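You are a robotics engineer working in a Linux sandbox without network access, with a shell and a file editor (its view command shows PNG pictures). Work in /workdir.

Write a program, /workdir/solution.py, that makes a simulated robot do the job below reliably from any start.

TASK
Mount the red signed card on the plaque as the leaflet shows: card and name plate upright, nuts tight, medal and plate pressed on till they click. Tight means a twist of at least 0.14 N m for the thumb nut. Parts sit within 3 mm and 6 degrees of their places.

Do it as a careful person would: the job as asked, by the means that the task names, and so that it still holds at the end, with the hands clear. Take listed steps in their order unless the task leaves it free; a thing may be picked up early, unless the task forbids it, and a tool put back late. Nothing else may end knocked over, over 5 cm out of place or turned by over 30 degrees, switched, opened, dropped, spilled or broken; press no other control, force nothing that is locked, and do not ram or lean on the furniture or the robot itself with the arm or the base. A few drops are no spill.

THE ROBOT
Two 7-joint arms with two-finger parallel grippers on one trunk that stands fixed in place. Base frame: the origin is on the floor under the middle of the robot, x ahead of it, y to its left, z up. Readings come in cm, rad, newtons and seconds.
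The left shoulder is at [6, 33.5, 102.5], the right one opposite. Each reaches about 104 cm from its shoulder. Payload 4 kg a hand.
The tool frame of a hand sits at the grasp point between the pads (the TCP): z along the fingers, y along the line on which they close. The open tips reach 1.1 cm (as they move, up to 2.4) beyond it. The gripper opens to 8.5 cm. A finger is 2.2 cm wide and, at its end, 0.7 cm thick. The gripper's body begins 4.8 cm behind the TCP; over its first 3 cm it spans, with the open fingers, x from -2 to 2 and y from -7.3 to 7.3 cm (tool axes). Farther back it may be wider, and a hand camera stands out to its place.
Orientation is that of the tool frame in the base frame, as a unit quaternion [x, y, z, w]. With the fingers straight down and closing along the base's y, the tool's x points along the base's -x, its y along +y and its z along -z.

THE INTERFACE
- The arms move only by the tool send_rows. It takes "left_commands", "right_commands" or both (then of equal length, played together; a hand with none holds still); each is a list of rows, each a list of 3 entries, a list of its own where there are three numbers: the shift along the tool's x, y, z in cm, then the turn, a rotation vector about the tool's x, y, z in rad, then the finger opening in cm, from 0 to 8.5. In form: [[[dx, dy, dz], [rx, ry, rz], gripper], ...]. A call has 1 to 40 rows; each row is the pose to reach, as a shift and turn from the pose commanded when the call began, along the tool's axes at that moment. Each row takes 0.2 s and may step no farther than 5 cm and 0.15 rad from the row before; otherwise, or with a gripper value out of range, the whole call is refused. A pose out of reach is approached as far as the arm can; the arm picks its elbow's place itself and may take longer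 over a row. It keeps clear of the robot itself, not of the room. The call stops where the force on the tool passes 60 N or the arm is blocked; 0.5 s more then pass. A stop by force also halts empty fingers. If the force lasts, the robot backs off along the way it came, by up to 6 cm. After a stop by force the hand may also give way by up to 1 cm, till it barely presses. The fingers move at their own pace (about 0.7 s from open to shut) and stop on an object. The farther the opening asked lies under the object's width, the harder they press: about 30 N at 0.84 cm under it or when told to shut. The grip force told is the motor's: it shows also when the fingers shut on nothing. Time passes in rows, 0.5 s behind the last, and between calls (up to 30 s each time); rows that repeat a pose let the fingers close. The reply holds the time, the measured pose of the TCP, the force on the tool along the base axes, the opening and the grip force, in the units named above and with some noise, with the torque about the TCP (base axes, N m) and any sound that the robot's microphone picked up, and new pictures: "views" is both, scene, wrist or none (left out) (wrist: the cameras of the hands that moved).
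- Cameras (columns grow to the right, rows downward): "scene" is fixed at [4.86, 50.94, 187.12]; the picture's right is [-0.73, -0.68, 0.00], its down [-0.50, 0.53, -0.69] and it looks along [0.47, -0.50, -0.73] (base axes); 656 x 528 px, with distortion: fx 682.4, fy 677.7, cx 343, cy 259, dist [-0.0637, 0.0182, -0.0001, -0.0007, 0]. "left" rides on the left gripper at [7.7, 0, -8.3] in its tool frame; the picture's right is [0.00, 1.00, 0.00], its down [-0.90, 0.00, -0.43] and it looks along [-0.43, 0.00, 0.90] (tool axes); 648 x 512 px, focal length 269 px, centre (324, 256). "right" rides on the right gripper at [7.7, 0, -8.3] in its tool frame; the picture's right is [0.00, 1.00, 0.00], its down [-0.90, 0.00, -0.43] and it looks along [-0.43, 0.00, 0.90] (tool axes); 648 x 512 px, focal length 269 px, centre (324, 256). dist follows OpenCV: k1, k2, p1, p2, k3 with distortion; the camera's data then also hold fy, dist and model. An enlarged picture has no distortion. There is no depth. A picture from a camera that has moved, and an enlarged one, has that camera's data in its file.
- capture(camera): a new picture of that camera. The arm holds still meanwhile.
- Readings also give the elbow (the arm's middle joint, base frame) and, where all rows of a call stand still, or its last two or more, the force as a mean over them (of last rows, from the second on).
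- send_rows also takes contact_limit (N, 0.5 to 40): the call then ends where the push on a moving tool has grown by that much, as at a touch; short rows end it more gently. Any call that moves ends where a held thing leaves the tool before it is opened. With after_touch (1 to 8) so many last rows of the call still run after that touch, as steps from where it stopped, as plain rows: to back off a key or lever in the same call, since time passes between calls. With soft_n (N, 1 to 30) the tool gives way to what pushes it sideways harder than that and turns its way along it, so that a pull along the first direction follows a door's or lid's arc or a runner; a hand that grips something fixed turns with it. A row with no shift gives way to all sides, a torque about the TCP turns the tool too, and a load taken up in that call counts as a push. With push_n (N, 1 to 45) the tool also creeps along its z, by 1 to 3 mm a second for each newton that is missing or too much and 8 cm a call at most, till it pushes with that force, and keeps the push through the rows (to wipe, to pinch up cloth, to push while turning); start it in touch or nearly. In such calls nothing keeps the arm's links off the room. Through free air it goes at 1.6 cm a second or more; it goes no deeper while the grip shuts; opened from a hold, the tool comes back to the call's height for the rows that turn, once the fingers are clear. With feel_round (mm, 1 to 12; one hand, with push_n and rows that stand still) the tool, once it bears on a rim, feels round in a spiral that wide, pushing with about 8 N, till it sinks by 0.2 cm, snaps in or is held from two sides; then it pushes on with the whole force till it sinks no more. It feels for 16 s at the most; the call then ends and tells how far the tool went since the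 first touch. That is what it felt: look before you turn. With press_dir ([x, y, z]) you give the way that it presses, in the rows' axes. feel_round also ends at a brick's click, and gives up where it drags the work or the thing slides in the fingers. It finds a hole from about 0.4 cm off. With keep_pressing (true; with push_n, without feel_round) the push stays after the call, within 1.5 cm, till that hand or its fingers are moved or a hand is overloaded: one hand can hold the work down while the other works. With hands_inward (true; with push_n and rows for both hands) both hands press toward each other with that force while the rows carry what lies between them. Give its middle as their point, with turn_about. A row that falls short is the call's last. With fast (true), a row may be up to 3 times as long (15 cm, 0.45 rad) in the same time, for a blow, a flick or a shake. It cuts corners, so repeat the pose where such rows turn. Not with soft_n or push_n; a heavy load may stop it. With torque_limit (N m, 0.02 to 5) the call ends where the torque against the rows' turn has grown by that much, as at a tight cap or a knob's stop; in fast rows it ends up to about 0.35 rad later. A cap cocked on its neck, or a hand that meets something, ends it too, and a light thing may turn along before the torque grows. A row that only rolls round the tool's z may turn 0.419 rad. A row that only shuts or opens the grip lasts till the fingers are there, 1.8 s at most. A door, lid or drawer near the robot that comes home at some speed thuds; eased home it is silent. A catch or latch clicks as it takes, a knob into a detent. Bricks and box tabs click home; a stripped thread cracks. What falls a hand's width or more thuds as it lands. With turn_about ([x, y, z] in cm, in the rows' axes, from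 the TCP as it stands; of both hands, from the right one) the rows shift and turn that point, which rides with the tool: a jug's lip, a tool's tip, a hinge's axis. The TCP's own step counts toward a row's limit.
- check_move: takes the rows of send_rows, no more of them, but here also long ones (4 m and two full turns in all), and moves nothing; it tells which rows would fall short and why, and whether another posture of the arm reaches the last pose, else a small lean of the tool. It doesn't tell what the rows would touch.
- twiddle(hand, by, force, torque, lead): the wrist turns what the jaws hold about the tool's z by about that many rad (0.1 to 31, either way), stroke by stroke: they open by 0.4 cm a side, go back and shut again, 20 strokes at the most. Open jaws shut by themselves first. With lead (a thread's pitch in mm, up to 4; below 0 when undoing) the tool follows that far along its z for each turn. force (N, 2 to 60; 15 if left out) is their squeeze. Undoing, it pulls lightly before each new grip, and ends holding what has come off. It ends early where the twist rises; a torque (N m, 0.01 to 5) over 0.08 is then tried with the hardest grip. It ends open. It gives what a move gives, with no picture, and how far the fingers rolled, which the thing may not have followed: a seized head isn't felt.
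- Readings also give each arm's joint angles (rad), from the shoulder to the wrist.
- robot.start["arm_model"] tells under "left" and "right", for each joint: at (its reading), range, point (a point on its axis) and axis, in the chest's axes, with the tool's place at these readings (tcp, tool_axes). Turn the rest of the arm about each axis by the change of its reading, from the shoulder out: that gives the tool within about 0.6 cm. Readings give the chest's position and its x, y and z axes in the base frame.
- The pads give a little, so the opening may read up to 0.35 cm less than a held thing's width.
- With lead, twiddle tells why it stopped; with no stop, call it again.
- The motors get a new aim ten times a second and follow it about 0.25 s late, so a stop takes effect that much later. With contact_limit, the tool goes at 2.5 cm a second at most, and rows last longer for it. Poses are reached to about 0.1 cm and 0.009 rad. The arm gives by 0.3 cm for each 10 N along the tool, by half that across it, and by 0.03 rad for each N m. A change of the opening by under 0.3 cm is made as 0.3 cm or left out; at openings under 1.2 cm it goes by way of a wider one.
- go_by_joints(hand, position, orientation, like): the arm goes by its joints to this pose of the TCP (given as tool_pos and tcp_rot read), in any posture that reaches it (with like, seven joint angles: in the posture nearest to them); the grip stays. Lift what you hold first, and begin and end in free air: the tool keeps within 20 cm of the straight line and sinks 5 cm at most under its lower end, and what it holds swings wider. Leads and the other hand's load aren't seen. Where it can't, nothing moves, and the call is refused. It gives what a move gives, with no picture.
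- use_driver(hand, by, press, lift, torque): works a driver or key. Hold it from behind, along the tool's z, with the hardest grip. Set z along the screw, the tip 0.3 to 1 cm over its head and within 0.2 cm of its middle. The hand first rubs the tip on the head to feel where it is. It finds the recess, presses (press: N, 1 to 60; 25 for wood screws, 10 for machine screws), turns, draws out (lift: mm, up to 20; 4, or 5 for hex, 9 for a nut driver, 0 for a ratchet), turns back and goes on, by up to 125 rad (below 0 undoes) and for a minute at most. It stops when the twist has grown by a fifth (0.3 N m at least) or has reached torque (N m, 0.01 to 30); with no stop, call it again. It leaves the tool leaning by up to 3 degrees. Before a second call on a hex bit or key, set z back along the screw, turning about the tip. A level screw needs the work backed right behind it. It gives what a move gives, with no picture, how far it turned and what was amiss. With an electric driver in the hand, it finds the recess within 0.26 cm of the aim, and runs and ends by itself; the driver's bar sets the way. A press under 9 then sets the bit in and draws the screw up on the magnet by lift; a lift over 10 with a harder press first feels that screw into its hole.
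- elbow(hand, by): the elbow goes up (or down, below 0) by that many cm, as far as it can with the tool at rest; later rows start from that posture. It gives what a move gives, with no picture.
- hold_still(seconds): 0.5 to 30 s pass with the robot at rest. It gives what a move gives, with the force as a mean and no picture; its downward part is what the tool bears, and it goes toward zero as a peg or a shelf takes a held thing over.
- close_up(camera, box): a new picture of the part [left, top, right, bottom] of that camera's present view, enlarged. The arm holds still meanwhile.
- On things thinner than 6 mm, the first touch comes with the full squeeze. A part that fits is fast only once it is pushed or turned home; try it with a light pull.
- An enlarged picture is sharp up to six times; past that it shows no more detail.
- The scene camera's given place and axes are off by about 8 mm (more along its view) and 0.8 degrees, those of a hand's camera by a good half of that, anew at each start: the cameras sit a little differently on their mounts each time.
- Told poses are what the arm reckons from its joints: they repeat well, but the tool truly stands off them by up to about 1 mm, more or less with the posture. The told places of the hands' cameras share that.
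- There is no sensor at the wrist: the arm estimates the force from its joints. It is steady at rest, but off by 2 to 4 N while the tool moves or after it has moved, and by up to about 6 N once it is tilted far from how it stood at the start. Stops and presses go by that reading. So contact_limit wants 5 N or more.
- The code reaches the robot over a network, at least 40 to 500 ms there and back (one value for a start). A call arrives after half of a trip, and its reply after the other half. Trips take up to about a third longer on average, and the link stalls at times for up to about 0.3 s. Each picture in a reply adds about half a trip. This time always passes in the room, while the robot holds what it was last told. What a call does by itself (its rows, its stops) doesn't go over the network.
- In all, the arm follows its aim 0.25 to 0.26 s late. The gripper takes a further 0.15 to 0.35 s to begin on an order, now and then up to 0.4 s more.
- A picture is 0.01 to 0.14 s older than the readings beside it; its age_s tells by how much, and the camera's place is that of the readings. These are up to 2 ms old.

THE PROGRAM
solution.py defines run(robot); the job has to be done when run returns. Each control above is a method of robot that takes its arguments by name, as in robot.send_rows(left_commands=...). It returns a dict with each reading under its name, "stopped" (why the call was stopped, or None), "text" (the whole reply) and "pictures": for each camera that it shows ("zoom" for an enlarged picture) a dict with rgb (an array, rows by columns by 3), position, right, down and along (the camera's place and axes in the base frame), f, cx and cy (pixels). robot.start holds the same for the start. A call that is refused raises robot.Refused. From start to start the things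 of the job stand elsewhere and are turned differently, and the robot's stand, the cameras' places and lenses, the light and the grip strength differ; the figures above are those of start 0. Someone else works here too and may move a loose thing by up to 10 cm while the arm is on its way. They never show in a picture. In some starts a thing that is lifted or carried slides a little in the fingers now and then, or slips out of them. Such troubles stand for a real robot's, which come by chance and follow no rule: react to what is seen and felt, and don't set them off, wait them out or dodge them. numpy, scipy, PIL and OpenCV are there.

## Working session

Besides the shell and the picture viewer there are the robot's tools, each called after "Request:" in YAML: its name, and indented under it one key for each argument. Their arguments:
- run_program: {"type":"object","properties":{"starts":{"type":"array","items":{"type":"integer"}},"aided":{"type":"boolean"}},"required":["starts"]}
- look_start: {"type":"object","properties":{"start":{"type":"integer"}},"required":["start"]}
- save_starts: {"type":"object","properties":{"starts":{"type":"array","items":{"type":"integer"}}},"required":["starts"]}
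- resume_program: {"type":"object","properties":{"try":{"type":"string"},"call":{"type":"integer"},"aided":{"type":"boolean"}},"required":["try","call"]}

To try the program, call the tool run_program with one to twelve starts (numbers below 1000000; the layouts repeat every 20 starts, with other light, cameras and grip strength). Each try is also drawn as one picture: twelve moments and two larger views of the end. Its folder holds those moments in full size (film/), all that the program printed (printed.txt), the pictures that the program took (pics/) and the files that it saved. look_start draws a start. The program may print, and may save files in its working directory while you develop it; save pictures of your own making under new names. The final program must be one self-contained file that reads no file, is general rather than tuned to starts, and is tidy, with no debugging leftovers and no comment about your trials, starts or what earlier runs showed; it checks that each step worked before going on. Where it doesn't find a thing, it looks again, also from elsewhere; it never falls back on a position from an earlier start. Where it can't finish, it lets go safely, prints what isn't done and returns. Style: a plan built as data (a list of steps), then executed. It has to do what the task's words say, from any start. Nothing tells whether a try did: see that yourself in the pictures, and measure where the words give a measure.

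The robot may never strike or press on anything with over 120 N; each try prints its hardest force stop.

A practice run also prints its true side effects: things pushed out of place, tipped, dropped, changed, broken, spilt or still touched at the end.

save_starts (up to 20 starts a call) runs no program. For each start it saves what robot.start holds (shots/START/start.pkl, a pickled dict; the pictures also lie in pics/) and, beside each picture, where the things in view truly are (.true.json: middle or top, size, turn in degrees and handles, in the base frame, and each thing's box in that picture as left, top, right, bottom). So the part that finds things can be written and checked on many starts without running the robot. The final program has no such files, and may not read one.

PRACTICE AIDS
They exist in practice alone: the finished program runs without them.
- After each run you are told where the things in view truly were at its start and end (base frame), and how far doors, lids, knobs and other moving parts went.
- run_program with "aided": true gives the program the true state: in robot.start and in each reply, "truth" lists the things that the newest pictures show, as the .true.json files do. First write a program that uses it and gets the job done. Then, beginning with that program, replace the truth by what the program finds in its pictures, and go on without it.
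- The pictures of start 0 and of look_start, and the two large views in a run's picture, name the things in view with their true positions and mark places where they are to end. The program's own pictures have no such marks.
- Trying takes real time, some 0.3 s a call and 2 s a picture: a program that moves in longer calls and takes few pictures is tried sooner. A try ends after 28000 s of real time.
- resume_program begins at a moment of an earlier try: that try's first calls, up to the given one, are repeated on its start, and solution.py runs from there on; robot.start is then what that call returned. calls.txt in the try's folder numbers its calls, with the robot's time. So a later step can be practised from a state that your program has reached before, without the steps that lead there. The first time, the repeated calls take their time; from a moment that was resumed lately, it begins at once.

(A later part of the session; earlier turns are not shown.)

View /workdir/tmp/a.png

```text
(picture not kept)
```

```bash
cd /workdir && for s in 100 103 104 106 107 110 111 115 101 114; do echo "== $s: $(grep -c 'FORCED' runs/020_start$s/log.txt) drops; setbacks other:"; grep SETBACK runs/020_start$s/log.txt | grep -v slipped | cut -c1-90 | head -8;  grep -E "plan .* (drag|relay) " runs/020_start$s/log.txt | awk '{print $1,$4,$5,$6,$7}' | tr '\n' ';'; echo; done
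```

```text
== 100: 9 drops; setbacks other:

== 103: 8 drops; setbacks other:
529 red card right drag;808 thumb nut right drag;850 thumb nut right drag;894 thumb nut right relay;940 thumb nut right drag;982 thumb nut right relay;1055 thumb nut right relay;
== 104: 8 drops; setbacks other:

== 106: 11 drops; setbacks other:
 726 #421 SETBACK the fingers did not get round the thumb nut
734 thumb nut left relay;795 thumb nut left relay;906 thumb nut left relay;
== 107: 9 drops; setbacks other:
622 thumb nut left drag;680 thumb nut left drag;733 thumb nut left relay;796 thumb nut left relay;866 thumb nut left relay;941 thumb nut left relay;1441 name plate right drag;
== 110: 12 drops; setbacks other:
1369 #749 SETBACK there is no way to take the name plate as it lies
1408 #756 SETBACK there is no way to take the name plate as it lies
1474 #767 SETBACK the name plate is not where it was
756 thumb nut left relay;866 thumb nut left relay;1330 name plate right drag;1443 name plate left relay;
== 111: 7 drops; setbacks other:
958 name plate right drag;
== 115: 9 drops; setbacks other:

== 101: 6 drops; setbacks other:
 577 #307 SETBACK the fingers did not close properly on the red card
 604 #321 SETBACK the fingers did not close properly on the red card
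1172 #545 SETBACK the medal is not to be seen
1317 #621 SETBACK the medal is not to be seen
1464 #697 SETBACK the medal is not to be seen
1623 #779 SETBACK the medal is not to be seen
1778 #861 SETBACK the medal is not to be seen
1916 #937 SETBACK the medal is not to be seen

== 114: 7 drops; setbacks other:
 396 #179 SETBACK the fingers did not close properly on the red card
1118 #543 SETBACK the thumb nut is not to be seen
1338 #639 SETBACK the thumb nut is not to be seen
1577 #742 SETBACK the thumb nut is not to be seen
1826 #844 SETBACK the thumb nut is not to be seen
2025 #938 SETBACK the thumb nut is not to be seen
2240 #1034 SETBACK the thumb nut is not to be seen
```

```bash
cd /workdir && wc -l src/*.py && cat build.py && ls runs | tail -30
```

```text
   116 src/10_base.py
   294 src/20_arm.py
   144 src/30_shapes.py
   107 src/35_kinds.py
    90 src/40_fit.py
   171 src/50_find.py
   228 src/60_bench.py
   207 src/70_eyes.py
   249 src/80_grasps.py
   188 src/90_hands.py
   191 src/95_job.py
  1985 total
#!/usr/bin/env python3
"""build.py [final | dev/driver.py ...]: concatenates src/*.py into core.py (always with #DBG lines) and solution.py.
'final' strips the lines marked #DBG; otherwise dev/log.py and the drivers are appended."""
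import sys,glob
s=''.join(open(f).read() for f in sorted(glob.glob('/workdir/src/*.py'))).rstrip()+'\n'
open('/workdir/core.py','w').write(s+'\ndef dbg(*a,**k): pass\ndef dpic(*a,**k): pass\ndef checkpoint(*a): pass\n')
if sys.argv[1:]==['final']: s=''.join(l for l in s.splitlines(True) if '#DBG' not in l)
else:
    for d in ['/workdir/dev/log.py']+sys.argv[1:]: s+='\n\n'+open(d).read()
open('/workdir/solution.py','w').write(s)
018_start84
018_start85
018_start86
018_start87
018_start88
018_start89
018_start90
018_start91
019_start81
019_start82
019_start85
019_start88
019_start92
019_start93
019_start94
019_start95
019_start96
019_start97
019_start98
019_start99
020_start100
020_start101
020_start103
020_start104
020_start106
020_start107
020_start110
020_start111
020_start114
020_start115
```

```bash
cd /workdir && cat src/10_base.py src/20_arm.py
```

```text
"""Mount the red signed card on the walnut plaque, in the order of the leaflet.

Lengths are in cm, angles in rad, forces in N. Poses are 4x4 matrices in the base frame. A part's
own frame has its origin in the middle of its top face, x along its reading direction and z out of
that face.
"""
import heapq
from dataclasses import dataclass, field, replace
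from functools import lru_cache
from itertools import islice, product

import cv2
import numpy as np
from scipy.linalg import block_diag, null_space
from scipy.ndimage import gaussian_filter1d
from scipy.optimize import least_squares, linprog
from scipy.spatial.transform import Rotation

UP = np.array([0.0, 0.0, 1.0])


class Setback(Exception):
    """An attempt went wrong in a way that looking and trying again may mend."""


# ---------------------------------------------------------------------------------------------
# Poses
# ---------------------------------------------------------------------------------------------

def shift(x=0.0, y=0.0, z=0.0):
    pose = np.eye(4)
    pose[:3, 3] = x, y, z
    return pose


def turn(x=0.0, y=0.0, z=0.0):
    pose = np.eye(4)
    pose[:3, :3] = cv2.Rodrigues(np.array([x, y, z], float))[0]
    return pose


def inverse(pose):
    undone = np.eye(4)
    undone[:3, :3], undone[:3, 3] = pose[:3, :3].T, -pose[:3, 3] @ pose[:3, :3]
    return undone


def apply(pose, points):
    return np.asarray(points, float) @ pose[:3, :3].T + pose[:3, 3]


def placed(pose, position):
    """The pose with its orientation kept and another position."""
    moved = pose.copy()
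    moved[:3, 3] = position
    return moved


def rotvec(pose):
    return Rotation.from_matrix(pose[:3, :3]).as_rotvec()


def nudge(change):
    """Pose made of a shift (the first three numbers) and a turn (the last three)."""
    return shift(*change[:3]) @ turn(*change[3:6])


def between(start, end, share):
    step = inverse(start) @ end
    return start @ nudge(share * np.r_[step[:3, 3], rotvec(step)])


def apart(one, other):
    """The distance and the angle between two poses."""
    step = inverse(one) @ other
    return np.linalg.norm(step[:3, 3]), np.linalg.norm(rotvec(step))


def heading(pose):
    return np.arctan2(pose[1, 0], pose[0, 0])


def tilt(pose):
    """Angle between the pose's z axis and the vertical, either way up."""
    return np.arccos(min(1.0, abs(pose[2, 2])))


def unit(vectors):
    vectors = np.asarray(vectors, float)
    return vectors / np.maximum(np.linalg.norm(vectors, axis=-1, keepdims=True), 1e-9)


def wrap(angle):
    return (angle + np.pi) % (2 * np.pi) - np.pi


def swing(source, target):
    """The shortest turn that takes one direction to another."""
    axis = np.cross(source, target)
    return turn(*unit(axis) * np.arctan2(np.linalg.norm(axis), np.dot(source, target)))


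def off_line(start, through, point):
    """How far a point lies off the line through two others."""
    return np.linalg.norm(np.cross(unit(through - start), point - start))


def pointing_down(position, camera_side):
    """Tool pose with the fingers straight down and the camera towards the given heading."""
    return shift(*position) @ turn(z=camera_side) @ turn(x=np.pi)


def corners(xs, ys, zs):
    return np.array(list(product(xs, ys, zs)), float)


# ---------------------------------------------------------------------------------------------
# The hand's shape, its camera and the arm
# ---------------------------------------------------------------------------------------------

MAX_OPENING = 8.5
WRIST_ROLL_LIMIT = 2.85
WAITING_PLACE = (21.0, 0.0, 17.0)    # of a hand, from its shoulder


def tip_reach(opening):
    """How far the fingertips stand beyond the TCP; they swing on a parallel linkage."""
    return np.sqrt(5.715 ** 2 - (opening / 2 - 0.58) ** 2) - 3.28


def hand_blocks(opening):
    """Fingers, links, palm, body and camera: each block by two rectangles (xs, ys, z), tool frame."""
    gap, tip = opening / 2, tip_reach(opening)
    finger = [(((-1.1, 1.1), (gap, gap + 0.75), tip), ((-1.1, 1.1), (gap, gap + 1.35), tip - 1.6)),
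              (((-1.1, 1.1), (gap, gap + 1.35), tip - 1.6), ((-1.1, 1.1), (gap, gap + 1.35), tip - 3.9)),
              (((-1.9, 1.9), (gap + 0.1, gap + 3.3), tip - 3.9), ((-2, 2), (gap + 0.1, gap + 3.3), tip - 5.4)),
              (((-2, 2), (gap + 0.1, gap + 3.3), tip - 5.4), ((-2, 2), (0.7, 7.3), -7.8))]
    mirrored = [[(xs, (-ys[0], -ys[1]), z) for xs, ys, z in block] for block in finger]
    boxes = [((-3.6, 3.6), (-3.6, 3.6), -6.3, -7.8), ((-4, 4), (-4, 4), -7.8, -28),
             ((6, 10.2), (-1.6, 1.6), -8.2, -12.5), ((0, 8.3), (-4.7, 4.7), -13.5, -17.5),
             ((-6, 0), (-2, 2), -8.5, -13.5)]
    return finger + mirrored + [((xs, ys, front), (xs, ys, back)) for xs, ys, front, back in boxes]


@lru_cache(maxsize=64)
def hand_points(opening):
    """Points all over the hand, and the room each should keep: more the farther from the tips."""
    points = []
    for block in hand_blocks(opening):
        grids = [corners(np.linspace(*xs, 4), np.linspace(*ys, 3), (z,)) for xs, ys, z in block]
        points += [*np.linspace(*grids, 4)]
    points = np.vstack(points)
    return points, np.minimum(0.06 + 0.06 * (tip_reach(opening) - points[:, 2]), 1.0)


class View:
    """One picture of a hand's camera, with the pose of the tool when it was taken."""

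    def __init__(self, picture, tool, mount, opening):
        self.rgb = np.ascontiguousarray(picture["rgb"])
        self.focal = picture["f"]
        self.middle = np.array([picture["cx"], picture["cy"]])
        self.size = np.array(self.rgb.shape[1::-1])
        self.tool, self.camera, self.opening = tool, tool @ mount, opening
        self.eye = self.camera[:3, 3]
        self.open_to_view = np.ones(self.rgb.shape[:2], np.uint8)
        for block in hand_blocks(opening)[:9]:
            hull = np.vstack([corners(xs, ys, (z,)) for xs, ys, z in block])
            outline = np.clip(self.project(apply(tool, hull)), -2e4, 2e4).astype(np.int32)
            cv2.fillConvexPoly(self.open_to_view, cv2.convexHull(outline), 0)

    @lru_cache(maxsize=6)
    def smooth(self):
        return cv2.GaussianBlur(self.rgb.astype(np.float32), (0, 0), 0.7)

    def project(self, points):
        local = (np.asarray(points, float) - self.eye) @ self.camera[:3, :3]
        return self.focal * local[..., :2] / np.maximum(local[..., 2:], 0.1) + self.middle

    def rays(self, pixels):
        flat = (np.asarray(pixels, float) - self.middle) / self.focal
        local = np.concatenate([flat, np.ones(flat.shape[:-1] + (1,))], -1)
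        return unit(local @ self.camera[:3, :3].T)

    def holds(self, pixels):
        return np.all((pixels >= 1) & (pixels < self.size - 2), -1)

    def shows(self, pixels):
        """Which pixels lie in the picture and are not covered by the hand."""
        index = np.clip(pixels, 0, self.size - 1).astype(int)
        return self.holds(pixels) & (self.open_to_view[index[..., 1], index[..., 0]] > 0)

    def flatten(self, plane, shape, scale):
        """The picture as laid on a plane, and where it is valid.

        Columns run along the plane's x and rows along its y, `scale` pixels to the cm; the
        plane's origin is in the middle.
        """
        steps = plane[:3, :2] / scale
        origin = plane[:3, 3] - steps @ (np.array(shape) - 1) / 2 - self.eye
        lens = np.array([[self.focal, 0, self.middle[0]], [0, self.focal, self.middle[1]], [0, 0, 1]])
        warp = lens @ self.camera[:3, :3].T @ np.c_[steps, origin]
        shrink = self.focal / np.linalg.norm(plane[:3, 3] - self.eye) / scale
        source = cv2.GaussianBlur(self.rgb, (0, 0), 0.4 * shrink) if shrink > 1.5 else self.rgb
        flags = cv2.WARP_INVERSE_MAP | cv2.INTER_LINEAR
        image = cv2.warpPerspective(source, warp, shape, flags=flags, borderMode=cv2.BORDER_REPLICATE)
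        valid = cv2.warpPerspective(self.open_to_view, warp, shape, flags=cv2.WARP_INVERSE_MAP)
        columns, rows = np.meshgrid(np.arange(shape[0]), np.arange(shape[1]))
        ahead = warp[2, 0] * columns + warp[2, 1] * rows + warp[2, 2] > 0
        return image, (valid > 0) & ahead


def on_plane(plane, shape, scale, pixels):
    """Base-frame points of pixels in a picture made by View.flatten."""
    flat = (np.asarray(pixels, float) - (np.array(shape) - 1) / 2) / scale
    return plane[:3, 3] + flat @ plane[:3, :2].T


class Arm:
    """One arm: its readings, its reach, its moves and its camera.

    measured: the tool's pose as last read; every move lands a little off at random
    pose: the pose last commanded, kept true by the readings at rest; `doubt` is its variance
        in units of one reading's
    holding, held, width: the thing between its fingers, its pose in the tool frame and its width there
    clicks: how many clicks have been heard during its moves
    failures: tool poses at which something went wrong
    """

    def __init__(self, robot, name):
        self.robot, self.name = robot, name
        self.pose, self.doubt, self.moved = np.eye(4), 1.0, False
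        self.read(robot.start)
        self.grip = MAX_OPENING
        self.holding, self.held, self.width = None, None, 0.0
        self.clicks, self.failures = 0, []
        model = robot.start["arm_model"][name]
        chest = np.eye(4)
        chest[:3, :3] = np.transpose(robot.start["chest axes"])
        chest[:3, 3] = robot.start["chest position"]
        self.shoulder, elbow, wrist, tcp = apply(chest, [*model["point"][1:6:2], model["tcp"]])
        self.upper, self.fore, self.hand = np.linalg.norm(
            np.diff([self.shoulder, elbow, wrist, tcp], axis=0), axis=1)
        self.side = np.sign(self.shoulder[1])
        self.lens = robot.start["pictures"][name]
        camera = placed(np.eye(4), self.lens["position"])
        camera[:3, :3] = Rotation.from_matrix(
            np.c_[self.lens["right"], self.lens["down"], self.lens["along"]]).as_matrix()
        self.mount = inverse(self.measured) @ camera

    def fail(self, reason, pose=None):
        """A setback whose tool pose (if not given, the present one) is noted, so that the next try differs."""
        self.failures.append(self.pose if pose is None else pose)
        return Setback(reason)

    def read(self, reply, crept=False):
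        self.measured = shift(*reply[f"{self.name}_tool_pos"])
        self.measured[:3, :3] = Rotation.from_quat(reply[f"{self.name}_tcp_rot"]).as_matrix()
        distance, angle = apart(self.pose, self.measured)
        if crept or reply.get("stopped") or distance > 0.3 or angle > 0.02:
            self.pose, self.doubt = self.measured, 4.0
        self.joints = np.array(reply[f"{self.name}_joint angles"])
        self.opening = reply[f"{self.name}_opening"]
        self.squeeze = reply[f"{self.name}_grasp_force"]
        self.force = np.array(reply[f"{self.name}_wrist_force"])
        self.elbow = np.array(reply[f"{self.name}_elbow"])
        return reply

    @property
    def position(self):
        return self.measured[:3, 3]

    @property
    def roll(self):
        """Clockwise turn of the wrist from the middle of its range."""
        return self.side * self.joints[6]

    @property
    def is_wound(self):
        """Whether the first and third joints have turned far against each other, as they may with the upper arm upright."""
        return abs(self.joints[2]) > 1.0

    def links(self, pose):
        """With the elbow up: the vectors from the shoulder to the elbow and to the wrist."""
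        span = pose[:3, 3] - self.hand * pose[:3, 2] - self.shoulder
        length = np.linalg.norm(span)
        along = span / length
        run = min(self.upper, (length ** 2 + self.upper ** 2 - self.fore ** 2) / (2 * length))
        return along * run + unit(UP - along * along[2]) * np.sqrt(self.upper ** 2 - run ** 2), span

    def posture(self, pose):
        """With the elbow up: reach to spare (cm), the wrist's bend and the wrist's roll."""
        elbow, span = self.links(pose)
        length = np.linalg.norm(span)
        spare = min(self.upper + self.fore - length, length - 26.0)
        forearm = pose[:3, :3].T @ unit(span - elbow)
        return spare, np.arccos(np.clip(forearm[2], -1, 1)), -np.arctan2(forearm[1], forearm[0])

    def is_hemmed_in(self, pose):
        """Whether the wrist would come too near the chest or the other arm where that waits."""
        x, y, _ = pose[:3, 3] - self.hand * pose[:3, 2] - self.shoulder * [1, -1, 1]
        return x < 11.0 or np.hypot(max(0.0, x - WAITING_PLACE[0]), y) < 20.0

    def within_reach(self, pose, margin=3.5):
        """The pose drawn towards the shoulder as far as the arm's length demands."""
        inward = unit((self.shoulder - pose[:3, 3]) * [1, 1, 0])
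        for _ in range(80):
            if np.linalg.norm(self.links(pose)[1]) < self.upper + self.fore - margin:
                break
            pose = shift(*0.5 * inward) @ pose
        return pose

    def rolled_to(self, pose, roll):
        """The pose turned about its own z so that the wrist has the given roll."""
        return pose @ turn(z=roll - self.posture(pose)[2])

    def line(self, start, goal, step=4.5):
        """Poses along a straight line, turning the way round that the wrist's range allows."""
        first, last = self.posture(start)[2], self.posture(goal)[2]
        if np.allclose(start, self.pose):
            first = self.roll + wrap(first - self.roll)
        lean = rotvec(swing(start[:3, 2], goal[:3, 2]))
        span = goal[:3, 3] - start[:3, 3]

        def at(share):
            pose = placed(turn(*lean * share) @ start, start[:3, 3] + span * share)
            return self.rolled_to(pose, first + (last - first) * share)

        count = int(np.ceil(max(np.linalg.norm(span) / step, np.hypot(np.linalg.norm(lean), last - first) / 0.12, 1)))
        return [at(index / count) for index in range(1, count + 1)]

    def call(self, control, goal=None, **arguments):
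        """Use one of the robot's controls, which commands the tool to `goal` if that is known."""
        try:
            reply = getattr(self.robot, control)(**arguments)
        except self.robot.Refused as refusal:
            raise Setback(f"the {self.name} arm refused: {refusal}") from refusal
        if goal is not None:
            self.pose, self.moved = goal, True
        self.clicks += any(line.startswith("heard") and ("snap" in line or "click" in line)
                           for line in reply["text"].splitlines())
        return self.read(reply, "push_n" in arguments)

    def send(self, path, opening, **options):
        """Send base-frame poses as the rows of one call; tell whether they ran without a stop."""
        rows = [[step[:3, 3].tolist(), rotvec(step).tolist(), float(opening)] for step in inverse(self.pose) @ path]
        self.grip = opening
        return not self.call("send_rows", path[-1], **{f"{self.name}_commands": rows}, **options)["stopped"]

    def follow(self, path, opening=None, **options):
        """Go through base-frame poses in steps that a row can take; tell whether that ran without a stop."""
        for _ in range(12):
            rows = []
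            for start, end in zip([self.pose, *path], path):
                count = int(np.ceil(max(*np.divide(apart(start, end), (4.6, 0.135)), 1)))
                rows += [between(start, end, index / count) for index in range(1, count + 1)]
            if not self.send(rows[:20], self.grip if opening is None else opening, **options):
                break
            if not (path := rows[20:]):
                return True
        return False

    def move(self, goal, opening=None, step=4.5, **options):
        return self.follow(self.line(self.pose, goal, step), opening, **options)

    def unwind(self, goal):
        """Go to an upright pose in free air by the joints, ending with the elbow up."""
        elbow, span = self.links(goal)
        _, bend, roll = self.posture(goal)
        like = [-self.side * np.arctan2(span[1], span[0]),
                np.arctan2(elbow @ unit(span * [1, 1, 0]), elbow[2]), 0.0,
                np.arccos(unit(elbow) @ unit(span - elbow)), 0.0, bend, self.side * roll]
        self.call("go_by_joints", goal, hand=self.name, position=goal[:3, 3].tolist(), like=np.array(like).tolist(),
                  orientation=Rotation.from_matrix(goal[:3, :3]).as_quat().tolist())

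    def raise_elbow(self):
        sag = self.shoulder[2] + self.links(self.pose)[0][2] - self.elbow[2]
        if sag > 4.0:
            self.call("elbow", hand=self.name, by=float(sag))

    def fingers(self, opening):
        self.send([self.pose], opening)

    def grips(self):
        return self.squeeze > 5.0

    def expect_load(self):
        if self.holding and not self.grips():
            raise Setback(f"the {self.holding.kind.name} has slipped out of the fingers")

    def rest(self):
        """Let the arm come to rest in free air, and weigh its reading into the commanded pose."""
        self.call("hold_still", seconds=0.5)
        if self.moved:
            gain = (self.doubt + 0.15) / (self.doubt + 1.15)
            self.pose, self.doubt, self.moved = between(self.pose, self.measured, gain), gain, False

    def look(self, points):
        """Come to rest and take an enlarged picture that just holds the given points."""
        self.rest()
        whole = View(self.lens, self.measured, self.mount, self.opening)
        pixels = np.clip(whole.project(points), 0, whole.size)
        low, high = pixels.min(0), pixels.max(0)
        size = whole.size * np.clip(((high - low) / whole.size).max(), 1 / 6, 1)
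        low = np.clip((low + high - size) / 2, 0, whole.size - size)
        box = [int(value) for value in (*low, *(low + size))]
        picture = self.robot.close_up(camera=self.name, box=box)["pictures"]["zoom"]
        return View(picture, self.measured, self.mount, self.opening)
```

```bash
cd /workdir && cat src/30_shapes.py src/35_kinds.py src/40_fit.py
```

```text
# ---------------------------------------------------------------------------------------------
# The shapes of the things on the table
# ---------------------------------------------------------------------------------------------

LIGHT, DARK, ANY = 1, -1, 0


def oblong(width, height, x=0.0, y=0.0):
    return np.array([[-1, -1], [1, -1], [1, 1], [-1, 1]]) * [width / 2, height / 2] + [x, y]


def disc(radius, x=0.0, y=0.0, sides=24):
    """A regular polygon whose flats stand at the given radius."""
    angles = (np.arange(sides) + 0.5) * 2 * np.pi / sides
    return np.c_[np.cos(angles), np.sin(angles)] * radius / np.cos(np.pi / sides) + [x, y]


def at_height(outline, height):
    return np.c_[outline, np.full(len(outline), height)]


class Shape:
    """A thing made of upright convex prisms, with marks drawn on its faces.

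    solids: (outline, bottom, top, tone against the background or None if its edges do not show)
    marks: (outline, height, tone of the inside against the outside)
    """

    def __init__(self, solids, marks=(), spacing=0.2):
        self.solids, self.marks, self.spacing = solids, marks, spacing
        self.faces, self.opaque, lines = [], [], []
        for outline, bottom, top, tone in solids:
            low, high = at_height(outline, bottom), at_height(outline, top)
            normals = np.vstack([unit(np.cross(np.roll(low, -1, 0) - low, UP)), UP, -UP])
            self.faces.append((normals, np.sum(normals * np.vstack([low, high[0], low[0]]), 1)))
            if tone is not None:
                self.opaque.append(self.faces[-1])
                ends = np.vstack([np.roll(low, -1, 0), np.roll(high, -1, 0), high])
                lines += [(start, end, tone, False) for start, end in zip(np.vstack([low, high, low]), ends)]
        for outline, height, tone in marks:
            ring = at_height(outline, height)
            lines += [(start, end, tone, True) for start, end in zip(ring, np.roll(ring, -1, 0))]
        samples = []
        for start, end, tone, drawn in lines:
            count = max(1, round(np.linalg.norm(end - start) / spacing))
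            samples += [(start + (end - start) * (index + 0.5) / count, unit(end - start), tone, drawn)
                        for index in range(count)]
        self.points, self.tangents, self.tones, self.drawn = map(np.array, zip(*samples))
        self.hull = np.vstack([at_height(outline, z) for outline, *heights, _ in solids for z in heights])
        self.radius = np.linalg.norm(self.hull[:, :2], axis=1).max()
        self.low, self.high = self.hull.min(0), self.hull.max(0)

    @lru_cache(maxsize=None)
    def box(self, margin=0.0, count=2):
        """A grid of points through the shape's bounding box, widened by a margin."""
        return corners(*np.linspace(self.low - margin, self.high + margin, count).T)

    @lru_cache(maxsize=None)
    def filling(self):
        """Points close together all through the shape."""
        counts = np.ceil((self.high - self.low) / 0.4).astype(int) + 1
        points = corners(*map(np.linspace, self.low, self.high, counts))
        return points[self.distance(points) < 0.01]

    @staticmethod
    def meets(points, rays, solids):
        """How far along each ray from its point it first meets one of the solids."""
        first = np.full(len(points), np.inf)
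        for normals, offsets in solids:
            slopes = rays @ normals.T
            crossings = (offsets - points @ normals.T) / np.where(abs(slopes) < 1e-9, 1e-9, slopes)
            enter = np.where(slopes <= -1e-9, crossings, -np.inf).max(1)
            leave = np.where(slopes > -1e-9, crossings, np.inf).min(1)
            first = np.where(enter < leave, np.minimum(first, enter), first)
        return first

    def depth(self, eye, points):
        """How far behind each point the sight line through it first meets the shape."""
        return self.meets(points, unit(points - eye), self.opaque or self.faces)

    def distance(self, points):
        """About how far each point lies outside the shape."""
        return np.min([(points @ normals.T - offsets).max(1) for normals, offsets in self.faces], 0)

    def edges(self, eye):
        """Contours and marks seen from the eye: indices, directions across them, tone on that side."""
        across = unit(np.cross(self.tangents, self.points - eye))
        one, other = (self.depth(eye, self.points + side * across) for side in (0.002, -0.002))
        seen = abs(np.minimum(one, other)) < 0.12
        contour = np.maximum(one, other) > 0.3
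        tones = self.tones * np.where(self.drawn | (one < other), 1, -1)
        chosen = np.flatnonzero(seen & (self.drawn | contour))
        return chosen, across[chosen], tones[chosen]


HOLES = [(x, y) for x in (-2.3, 2.3) for y in (-5.7, 5.7)]
FRAME_X, STUD_HEIGHT = -4.0, 2.5
STUDS = [(FRAME_X + x, y) for x, y in HOLES]
MEDAL_HOLE, PLATE_SLOT = (5.0, 3.6), (5.0, -3.6)
HALF_BALL = np.array([(-1.005 * u, 0.58 * (1 - u ** 2)) for u in np.linspace(-1, 1, 13)[:-1]])
FOOTBALL = np.vstack([HALF_BALL, -HALF_BALL])
STUD_SOLIDS = [(disc(0.3, *stud, sides=16), 0, STUD_HEIGHT - 0.06, ANY) for stud in STUDS]
PLAQUE_HOLES = [(oblong(1.1, 1.1, *MEDAL_HOLE), 0, DARK), (oblong(3.3, 0.9, *PLATE_SLOT), 0, DARK)]

# From afar the plaque is simply darker than the table; close by, its gloss can make it lighter.
PLAQUE_AFAR = Shape([(oblong(18, 16), -2.2, 0, DARK), *STUD_SOLIDS], PLAQUE_HOLES, 0.25)
PLAQUE = Shape([(oblong(18, 16), -2.2, 0, ANY), *STUD_SOLIDS], [(oblong(18, 16), 0, ANY), *PLAQUE_HOLES], 0.25)
BED = Shape([(oblong(7, 13.2), -1.2, -0.4, ANY)]
            + [(oblong(7, 2.08, 0, y), -0.5, 0, ANY) for y in (-5.56, 5.56)]
            + [(oblong(0.25, 1.7, x, y), -0.5, 0, ANY) for x in (-3.375, 3.375) for y in (-3.75, 3.75)],
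            [(disc(0.35, *hole, sides=16), 0, ANY) for hole in HOLES]
            + [(np.array([(-3.2, y), (3.2, y)]), 0, ANY) for y in (-4.52, 4.52)])
CARD = Shape([(oblong(6.35, 8.89), -0.3, 0, None)],
             [(oblong(6.35, 8.89), 0, LIGHT), (oblong(5.84, 5.58, 0, 1.395), 0, DARK)])
COVER = Shape([(oblong(0.16, 13.04, x), -0.52, -0.08, LIGHT) for x in (-3.37, 3.37)]
              + [(oblong(6.9, 0.16, 0, y), -0.52, -0.08, LIGHT) for y in (-6.44, 6.44)]
              + [(disc(0.51, *hole, sides=16), -0.52, -0.08, LIGHT) for hole in HOLES]
              + [(oblong(7, 13.2), -0.6, 0, None)],
              [(disc(0.35, *hole, sides=16), -0.08, DARK) for hole in HOLES])
NUT = Shape([(disc(1.02, sides=12), -1.0, 0, ANY), (disc(0.65), -1.4, -0.9, ANY)],
            [(disc(0.33), 0, DARK), (disc(0.33)[::-1], -1.4, DARK), (disc(0.65), -1.4, ANY)], 0.1)
MEDAL = Shape([(disc(1.8, sides=36), -0.76, -0.15, ANY), (oblong(1.0, 1.0), -1.5, -0.7, ANY),
               (disc(1.68, sides=36), -0.2, 0, ANY)],
              [(disc(1.27, sides=64), 0, LIGHT), (disc(1.2, sides=64), 0, DARK), (FOOTBALL, 0, ANY)], 0.15)
PLATE = Shape([(oblong(5.4, 2.6), -0.78, -0.08, ANY), (oblong(5.24, 2.44), -0.8, 0, ANY),
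               (oblong(3.2, 0.8), -1.5, -0.7, ANY)],
              [(oblong(4.2, 0.36, 0, 0.44), 0, DARK), (oblong(3.04, 0.34, 0, -0.51), 0, DARK),
               (oblong(5.32, 2.52), -0.04, ANY)], 0.1)
LONG_LINE_ENDS = [corners(np.linspace(side * 1.65, side * 2.1, 12), np.linspace(0.33, 0.6, 6), (0,))
                  for side in (-1, 1)]
FRAME_RAILS, CARD_RAILS = [(x, 2.4) for x in (-5.2, 5.2)], [(x, 4.0) for x in (-5.2, 5.2)]
RAIL_HEIGHT = 1.2
FRAME_REST = Shape([(oblong(20, 19), -0.8, 0, ANY)]
                   + [(oblong(4.8, 1.2, x, y + gap), 0, RAIL_HEIGHT, None) for x, y in FRAME_RAILS for gap in (-3, 3)],
                   spacing=0.4)
CARD_REST = Shape([(oblong(20, 19), -0.8, 0, ANY), (oblong(1.9, 1.9, -5.0, -5.6), 0, 1.1, None),
                   (oblong(4.0, 1.8, 4.8, -5.6), 0, 1.1, None)]
                  + [(oblong(4.8, 1.2, x, y + gap), 0, RAIL_HEIGHT, None) for x, y in CARD_RAILS for gap in (-2.5, 2.5)],
                  spacing=0.4)
LEAFLET = Shape([(oblong(42, 29.7, 0, 14.85), -17, 0, None)], [(oblong(42, 29.7, 0, 14.85), 0, LIGHT)], 0.5)
LEAFLET_FOOT = Shape([(oblong(42, 3, 0, 1.5), -0.1, 0, None)], [(oblong(42, 3, 0, 1.5), 0, LIGHT)], 0.5)
LEAFLET_SLOPE = 1.10


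@dataclass(frozen=True, eq=False)
class Grip:
    """A place at which the pads can hold a thing.

    frame: in the thing's frame, where the pads bear, with x along the closing line and z towards the hand
    waist, bite: how deep that lies, and how far past it the tips may go
    span: how far to either side it may lie instead
    pitches: by how many 24ths of a half turn the hand may lean either way about the closing line
    """
    frame: np.ndarray
    width: float
    waist: float
    bite: float
    span: float = 0.0
    pitches: int = 5
    cost: float = 0.0


@dataclass(frozen=True, eq=False)
class Kind:
    """What is known of a kind of thing before it is seen.

    paint: (colour, outline, hole in that outline or None, weight) for telling it from other things
    height: how far above the table its top face usually lies
    sure, tint: the scores from which a fit of its shape and a match of its colours are believed
    alike: in how many turns about its z it looks and fits the same
    lies: turns by which it may lie otherwise than face up
    tips: slopes at which it may be let go and still topples face up
    squeeze: how far under its width the fingers are sent
    """
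    name: str
    shape: Shape
    paint: tuple = ()
    height: float = 0.0
    sure: float = 0.0
    tint: float = 0.27
    alike: int = 1
    lies: tuple = ()
    tips: tuple = ()
    grips: tuple = ()
    squeeze: float = 0.85

    @property
    def is_broad(self):
        return self.shape.radius > 4.0


def across(angle, width, waist, bite, y=0.0, **more):
    """A grip from above, with the closing line at an angle to the thing's x."""
    return Grip(shift(0, y, -waist) @ turn(z=angle), width, waist, bite, **more)


def by_the_faces(shape):
    """Grips on the faces of a flat thing at either long edge, for when it stands leaning."""
    return tuple(Grip(shift(side * (shape.high[0] - 0.6), 0, shape.low[2] / 2) @ turn(y=side * np.pi / 2),
                      -shape.low[2], 0.6, 0.5, span=0.45 * shape.high[1], pitches=3, cost=3.0) for side in (-1, 1))


def tipped(angles, ways):
    return tuple(turn(angle * np.cos(way), angle * np.sin(way))
                 for angle in angles for way in np.arange(ways) * 2 * np.pi / ways)


def card_paint(colour):
    return (colour, oblong(5.8, 3.6, 0, 2.3), None, 1), ("white", oblong(6, 2.6, 0, -3), None, 1)


def rest_paint(*load):
    return ("grey", oblong(19.5, 18.5), None, 1), ("grey", oblong(24, 23), oblong(21.5, 20.5), -1), *load


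plaque = Kind("plaque", PLAQUE,
              (("walnut", oblong(18, 16), None, 1), ("walnut", oblong(22, 20), oblong(20, 18), -0.5)),
              height=2.2, sure=0.33)
leaflet = Kind("leaflet", LEAFLET, sure=0.3)
leaflet_foot = Kind("foot of the leaflet", LEAFLET_FOOT,
                    (("white", oblong(42, 1.2, 0, 0.7), None, 1), ("white", oblong(47, 3.5), oblong(43, 3.5, 0, 1.3), -1)))
frame_rest = Kind("rest of bed and cover", FRAME_REST, rest_paint(("black", oblong(6, 12, 5.2, 2.4), None, 1)),
                  height=0.8, sure=0.3)
card_rest = Kind("rest of the cards", CARD_REST,
                 rest_paint(("white", oblong(16, 2.6, 0, 1), None, 1), ("blue", oblong(16, 4, 0, 6), None, 2)),
                 height=0.8, sure=0.3)
other_card = Kind("blue card", CARD, card_paint("blue"), height=2.3, sure=0.42)
bed = Kind("card bed", BED, (("black", oblong(7, 13.2), None, 1), ("black", oblong(11, 17), oblong(9, 15), -0.8)),
           height=3.2, sure=0.38, alike=2, lies=tipped([0.3], 4) + tipped([0.7], 4)[1::2],
           grips=(across(0, 7.0, 0.8, 0.3, span=5.4),
                  *(across(np.pi / 2, 2.08, 0.18, 0.17, y, span=0.9, pitches=0, cost=3.0) for y in (-5.56, 5.56))))
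card = Kind("red card", CARD, card_paint("red"), height=2.3, sure=0.45, lies=tipped([0.3, 0.7], 4),
            grips=(across(0, 6.35, 0.15, 0.25, span=3.3), *by_the_faces(CARD)), squeeze=0.42)
cover = Kind("cover", COVER, (("line", oblong(7.0, 13.2), oblong(6.4, 12.6), 1),),
             height=2.6, sure=0.34, alike=2, lies=tipped([0.3], 4) + tipped([0.7], 4)[1::2],
             grips=(across(0, 7.0, 0.3, 0.22, span=5.4), *by_the_faces(COVER)))
nut = Kind("thumb nut", NUT, (("yellow", disc(0.95), disc(0.35), 1), ("yellow", disc(2.3), disc(1.5), -1)),
           height=1.6, sure=0.48, alike=12, tips=(0.25,),
           lies=tuple(lie @ shift(z=0.5) for lie in (*tipped([0.8], 8), *tipped([np.pi / 2], 16), turn(x=np.pi))),
           grips=tuple(across(step * np.pi / 6, 2.06, 0.5, 0.5, pitches=24) for step in range(6)))
medal = Kind("medal", MEDAL,
             (("green", disc(1.5), disc(0.9), 1), ("red", FOOTBALL, None, 1), ("green", disc(2.8), disc(2.1), -1)),
             height=1.9, sure=0.45, tint=0.18, alike=2, lies=tipped([0.45], 6), tips=(1.1, 1.3),
             grips=tuple(across(step * np.pi / 12, 3.6, 0.45, 0.28, pitches=24) for step in range(12)))
plate = Kind("name plate", PLATE, (("yellow", oblong(5.2, 2.3), None, 1), ("yellow", oblong(8, 5.2), oblong(6.2, 3.4), -1)),
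             height=1.9, sure=0.38, tips=(1.1, 1.3),
             lies=(*tipped([0.3, 0.65], 2), turn(y=0.45), turn(y=-0.45),
                   *(lie @ shift(z=0.5) for lie in (*tipped([np.pi / 2], 2), turn(x=np.pi)))),
             grips=(across(0, 5.4, 0.4, 0.33, pitches=24), across(np.pi / 2, 2.6, 0.4, 0.33, span=2.1)))


# ---------------------------------------------------------------------------------------------
# Fitting a shape to the edges in pictures
# ---------------------------------------------------------------------------------------------

def find_edges(shape, pose, view, reach, hidden_by=()):
    """Search across each visible edge of the shape, up to `reach` cm to either side.

    Gives the edge points (in the shape's frame), the directions searched, how far along them an
    edge was found, and how clear it is (0 to 1).
    """
    chosen, across, tones = shape.edges(apply(inverse(pose), view.eye))
    points = apply(pose, shape.points[chosen])
    across, along = across @ pose[:3, :3].T, shape.tangents[chosen] @ pose[:3, :3].T
    seen = view.shows(view.project(points + reach * across)) & view.shows(view.project(points - reach * across))
    for other, other_pose in hidden_by:
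        local = inverse(other_pose)
        seen &= other.depth(apply(local, view.eye), apply(local, points)) > -0.1
    chosen, points, across, along, tones = (array[seen] for array in (chosen, points, across, along, tones))
    if not len(chosen):
        return np.zeros((0, 3)), np.zeros((0, 3)), np.zeros(0), np.zeros(0)

    pixel = np.linalg.norm(points - view.eye, axis=1).mean() / view.focal
    step = max(0.6 * pixel, reach / 24)
    offsets = np.arange(-int(reach / step) - 6, int(reach / step) + 7) * step
    profiles = 0
    for slide in (-0.3, 0.0, 0.3):
        spots = (points + slide * shape.spacing * along)[:, None] + offsets[:, None] * across[:, None]
        profiles += cv2.remap(view.smooth(), view.project(spots).astype(np.float32), None, cv2.INTER_LINEAR)
    slopes = gaussian_filter1d(profiles, 1.3, axis=1, order=1) / (profiles.mean((1, 2), keepdims=True) + 90)
    strength = np.linalg.norm(slopes, axis=2) * (slopes.sum(2) * tones[:, None] >= 0)
    before, here, after = strength[:, 3:-5], strength[:, 4:-4], strength[:, 5:-3]
    clarity = here / (here + 0.02) * (here >= before) * (here > after)
    best = np.arange(len(here)), np.argmax(clarity * np.exp(-0.4 * (offsets[4:-4] / reach) ** 2), axis=1)
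    fraction = (after - before)[best] / np.maximum(2 * (2 * here - before - after)[best], 1e-9)
    return shape.points[chosen], across, offsets[4:-4][best[1]] + step * np.clip(fraction, -1, 1), clarity[best]


@dataclass
class Fit:
    """A fitted pose, and how well the pictures bear it out (0 to 1)."""
    pose: np.ndarray
    score: float


FREE = (1.0, 1.0, 1.0, 0.3, 0.3, 0.3)
LEVEL = (1.0, 1.0, 1.0, 0.0005, 0.0005, 0.3)
SLIDING = (1.0, 1.0, 0.002, 0.0005, 0.0005, 0.3)
HELD_FIRMLY = (0.05, 0.03, 0.01, 0.01, 0.006, 0.01)
HELD_LOOSELY = (0.5, 0.03, 0.5, 0.01, 0.3, 0.01)
FIXED = (1e-4,) * 6
FINE = (0.15, 0.1, 0.06, 0.05, 0.05)
DISCORD = 0.025


def discords(pose, views):
    """The ways in which views can disagree about a thing's place that no other place would settle."""
    sights = [unit(pose[:3, 3] - view.eye) for view in views]
    ways = null_space(np.vstack([block_diag(*sights), np.tile(np.eye(3), len(views))]), 1e-6)
    return np.split(ways, len(views))


def fit(shape, pose, views, reaches, play=FREE, axes=None, hidden_by=()):
    """Move the pose onto the edges in the views, searching less and less far.

    `play` tells how freely it may shift along and turn about the given axes (the base frame's).
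    The cameras stand a little off their told places, so the views need not agree exactly.
    """
    frame, ways = placed(np.eye(4) if axes is None else axes, pose[:3, 3]), discords(pose, views)
    stiffness = np.diag((0.05 / np.r_[play, np.full(ways[0].shape[1], DISCORD)]) ** 2)
    held, change, score = inverse(frame) @ pose, np.zeros(len(stiffness)), 0.0
    for reach in reaches:
        found = [find_edges(shape, shift(*way @ change[6:]) @ pose, view, reach, hidden_by)
                 for view, way in zip(views, ways)]
        points, across, offsets, clarity = map(np.concatenate, zip(*found))
        if len(points) < 12:
            return Fit(pose, 0.0)
        across = across @ frame[:3, :3]
        levers = np.c_[across, np.cross((apply(pose, points) - pose[:3, 3]) @ frame[:3, :3], across),
                       np.vstack([edges[1] @ way for edges, way in zip(found, ways)])]
        step = np.zeros(len(change))
        for slack in (1.0, 0.6, 0.4, 0.3, 0.3):
            weights = clarity ** 2 / (1 + ((offsets - levers @ step) / (slack * reach)) ** 2) ** 2
            step = np.linalg.solve(levers.T * weights @ levers + stiffness,
                                   levers.T * weights @ offsets - stiffness @ change)
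        change += step
        pose = frame @ nudge(change) @ held
        score = np.mean(clarity * np.exp(-((offsets - levers @ step) / (0.6 * reach)) ** 2))
    return Fit(pose, score)
```

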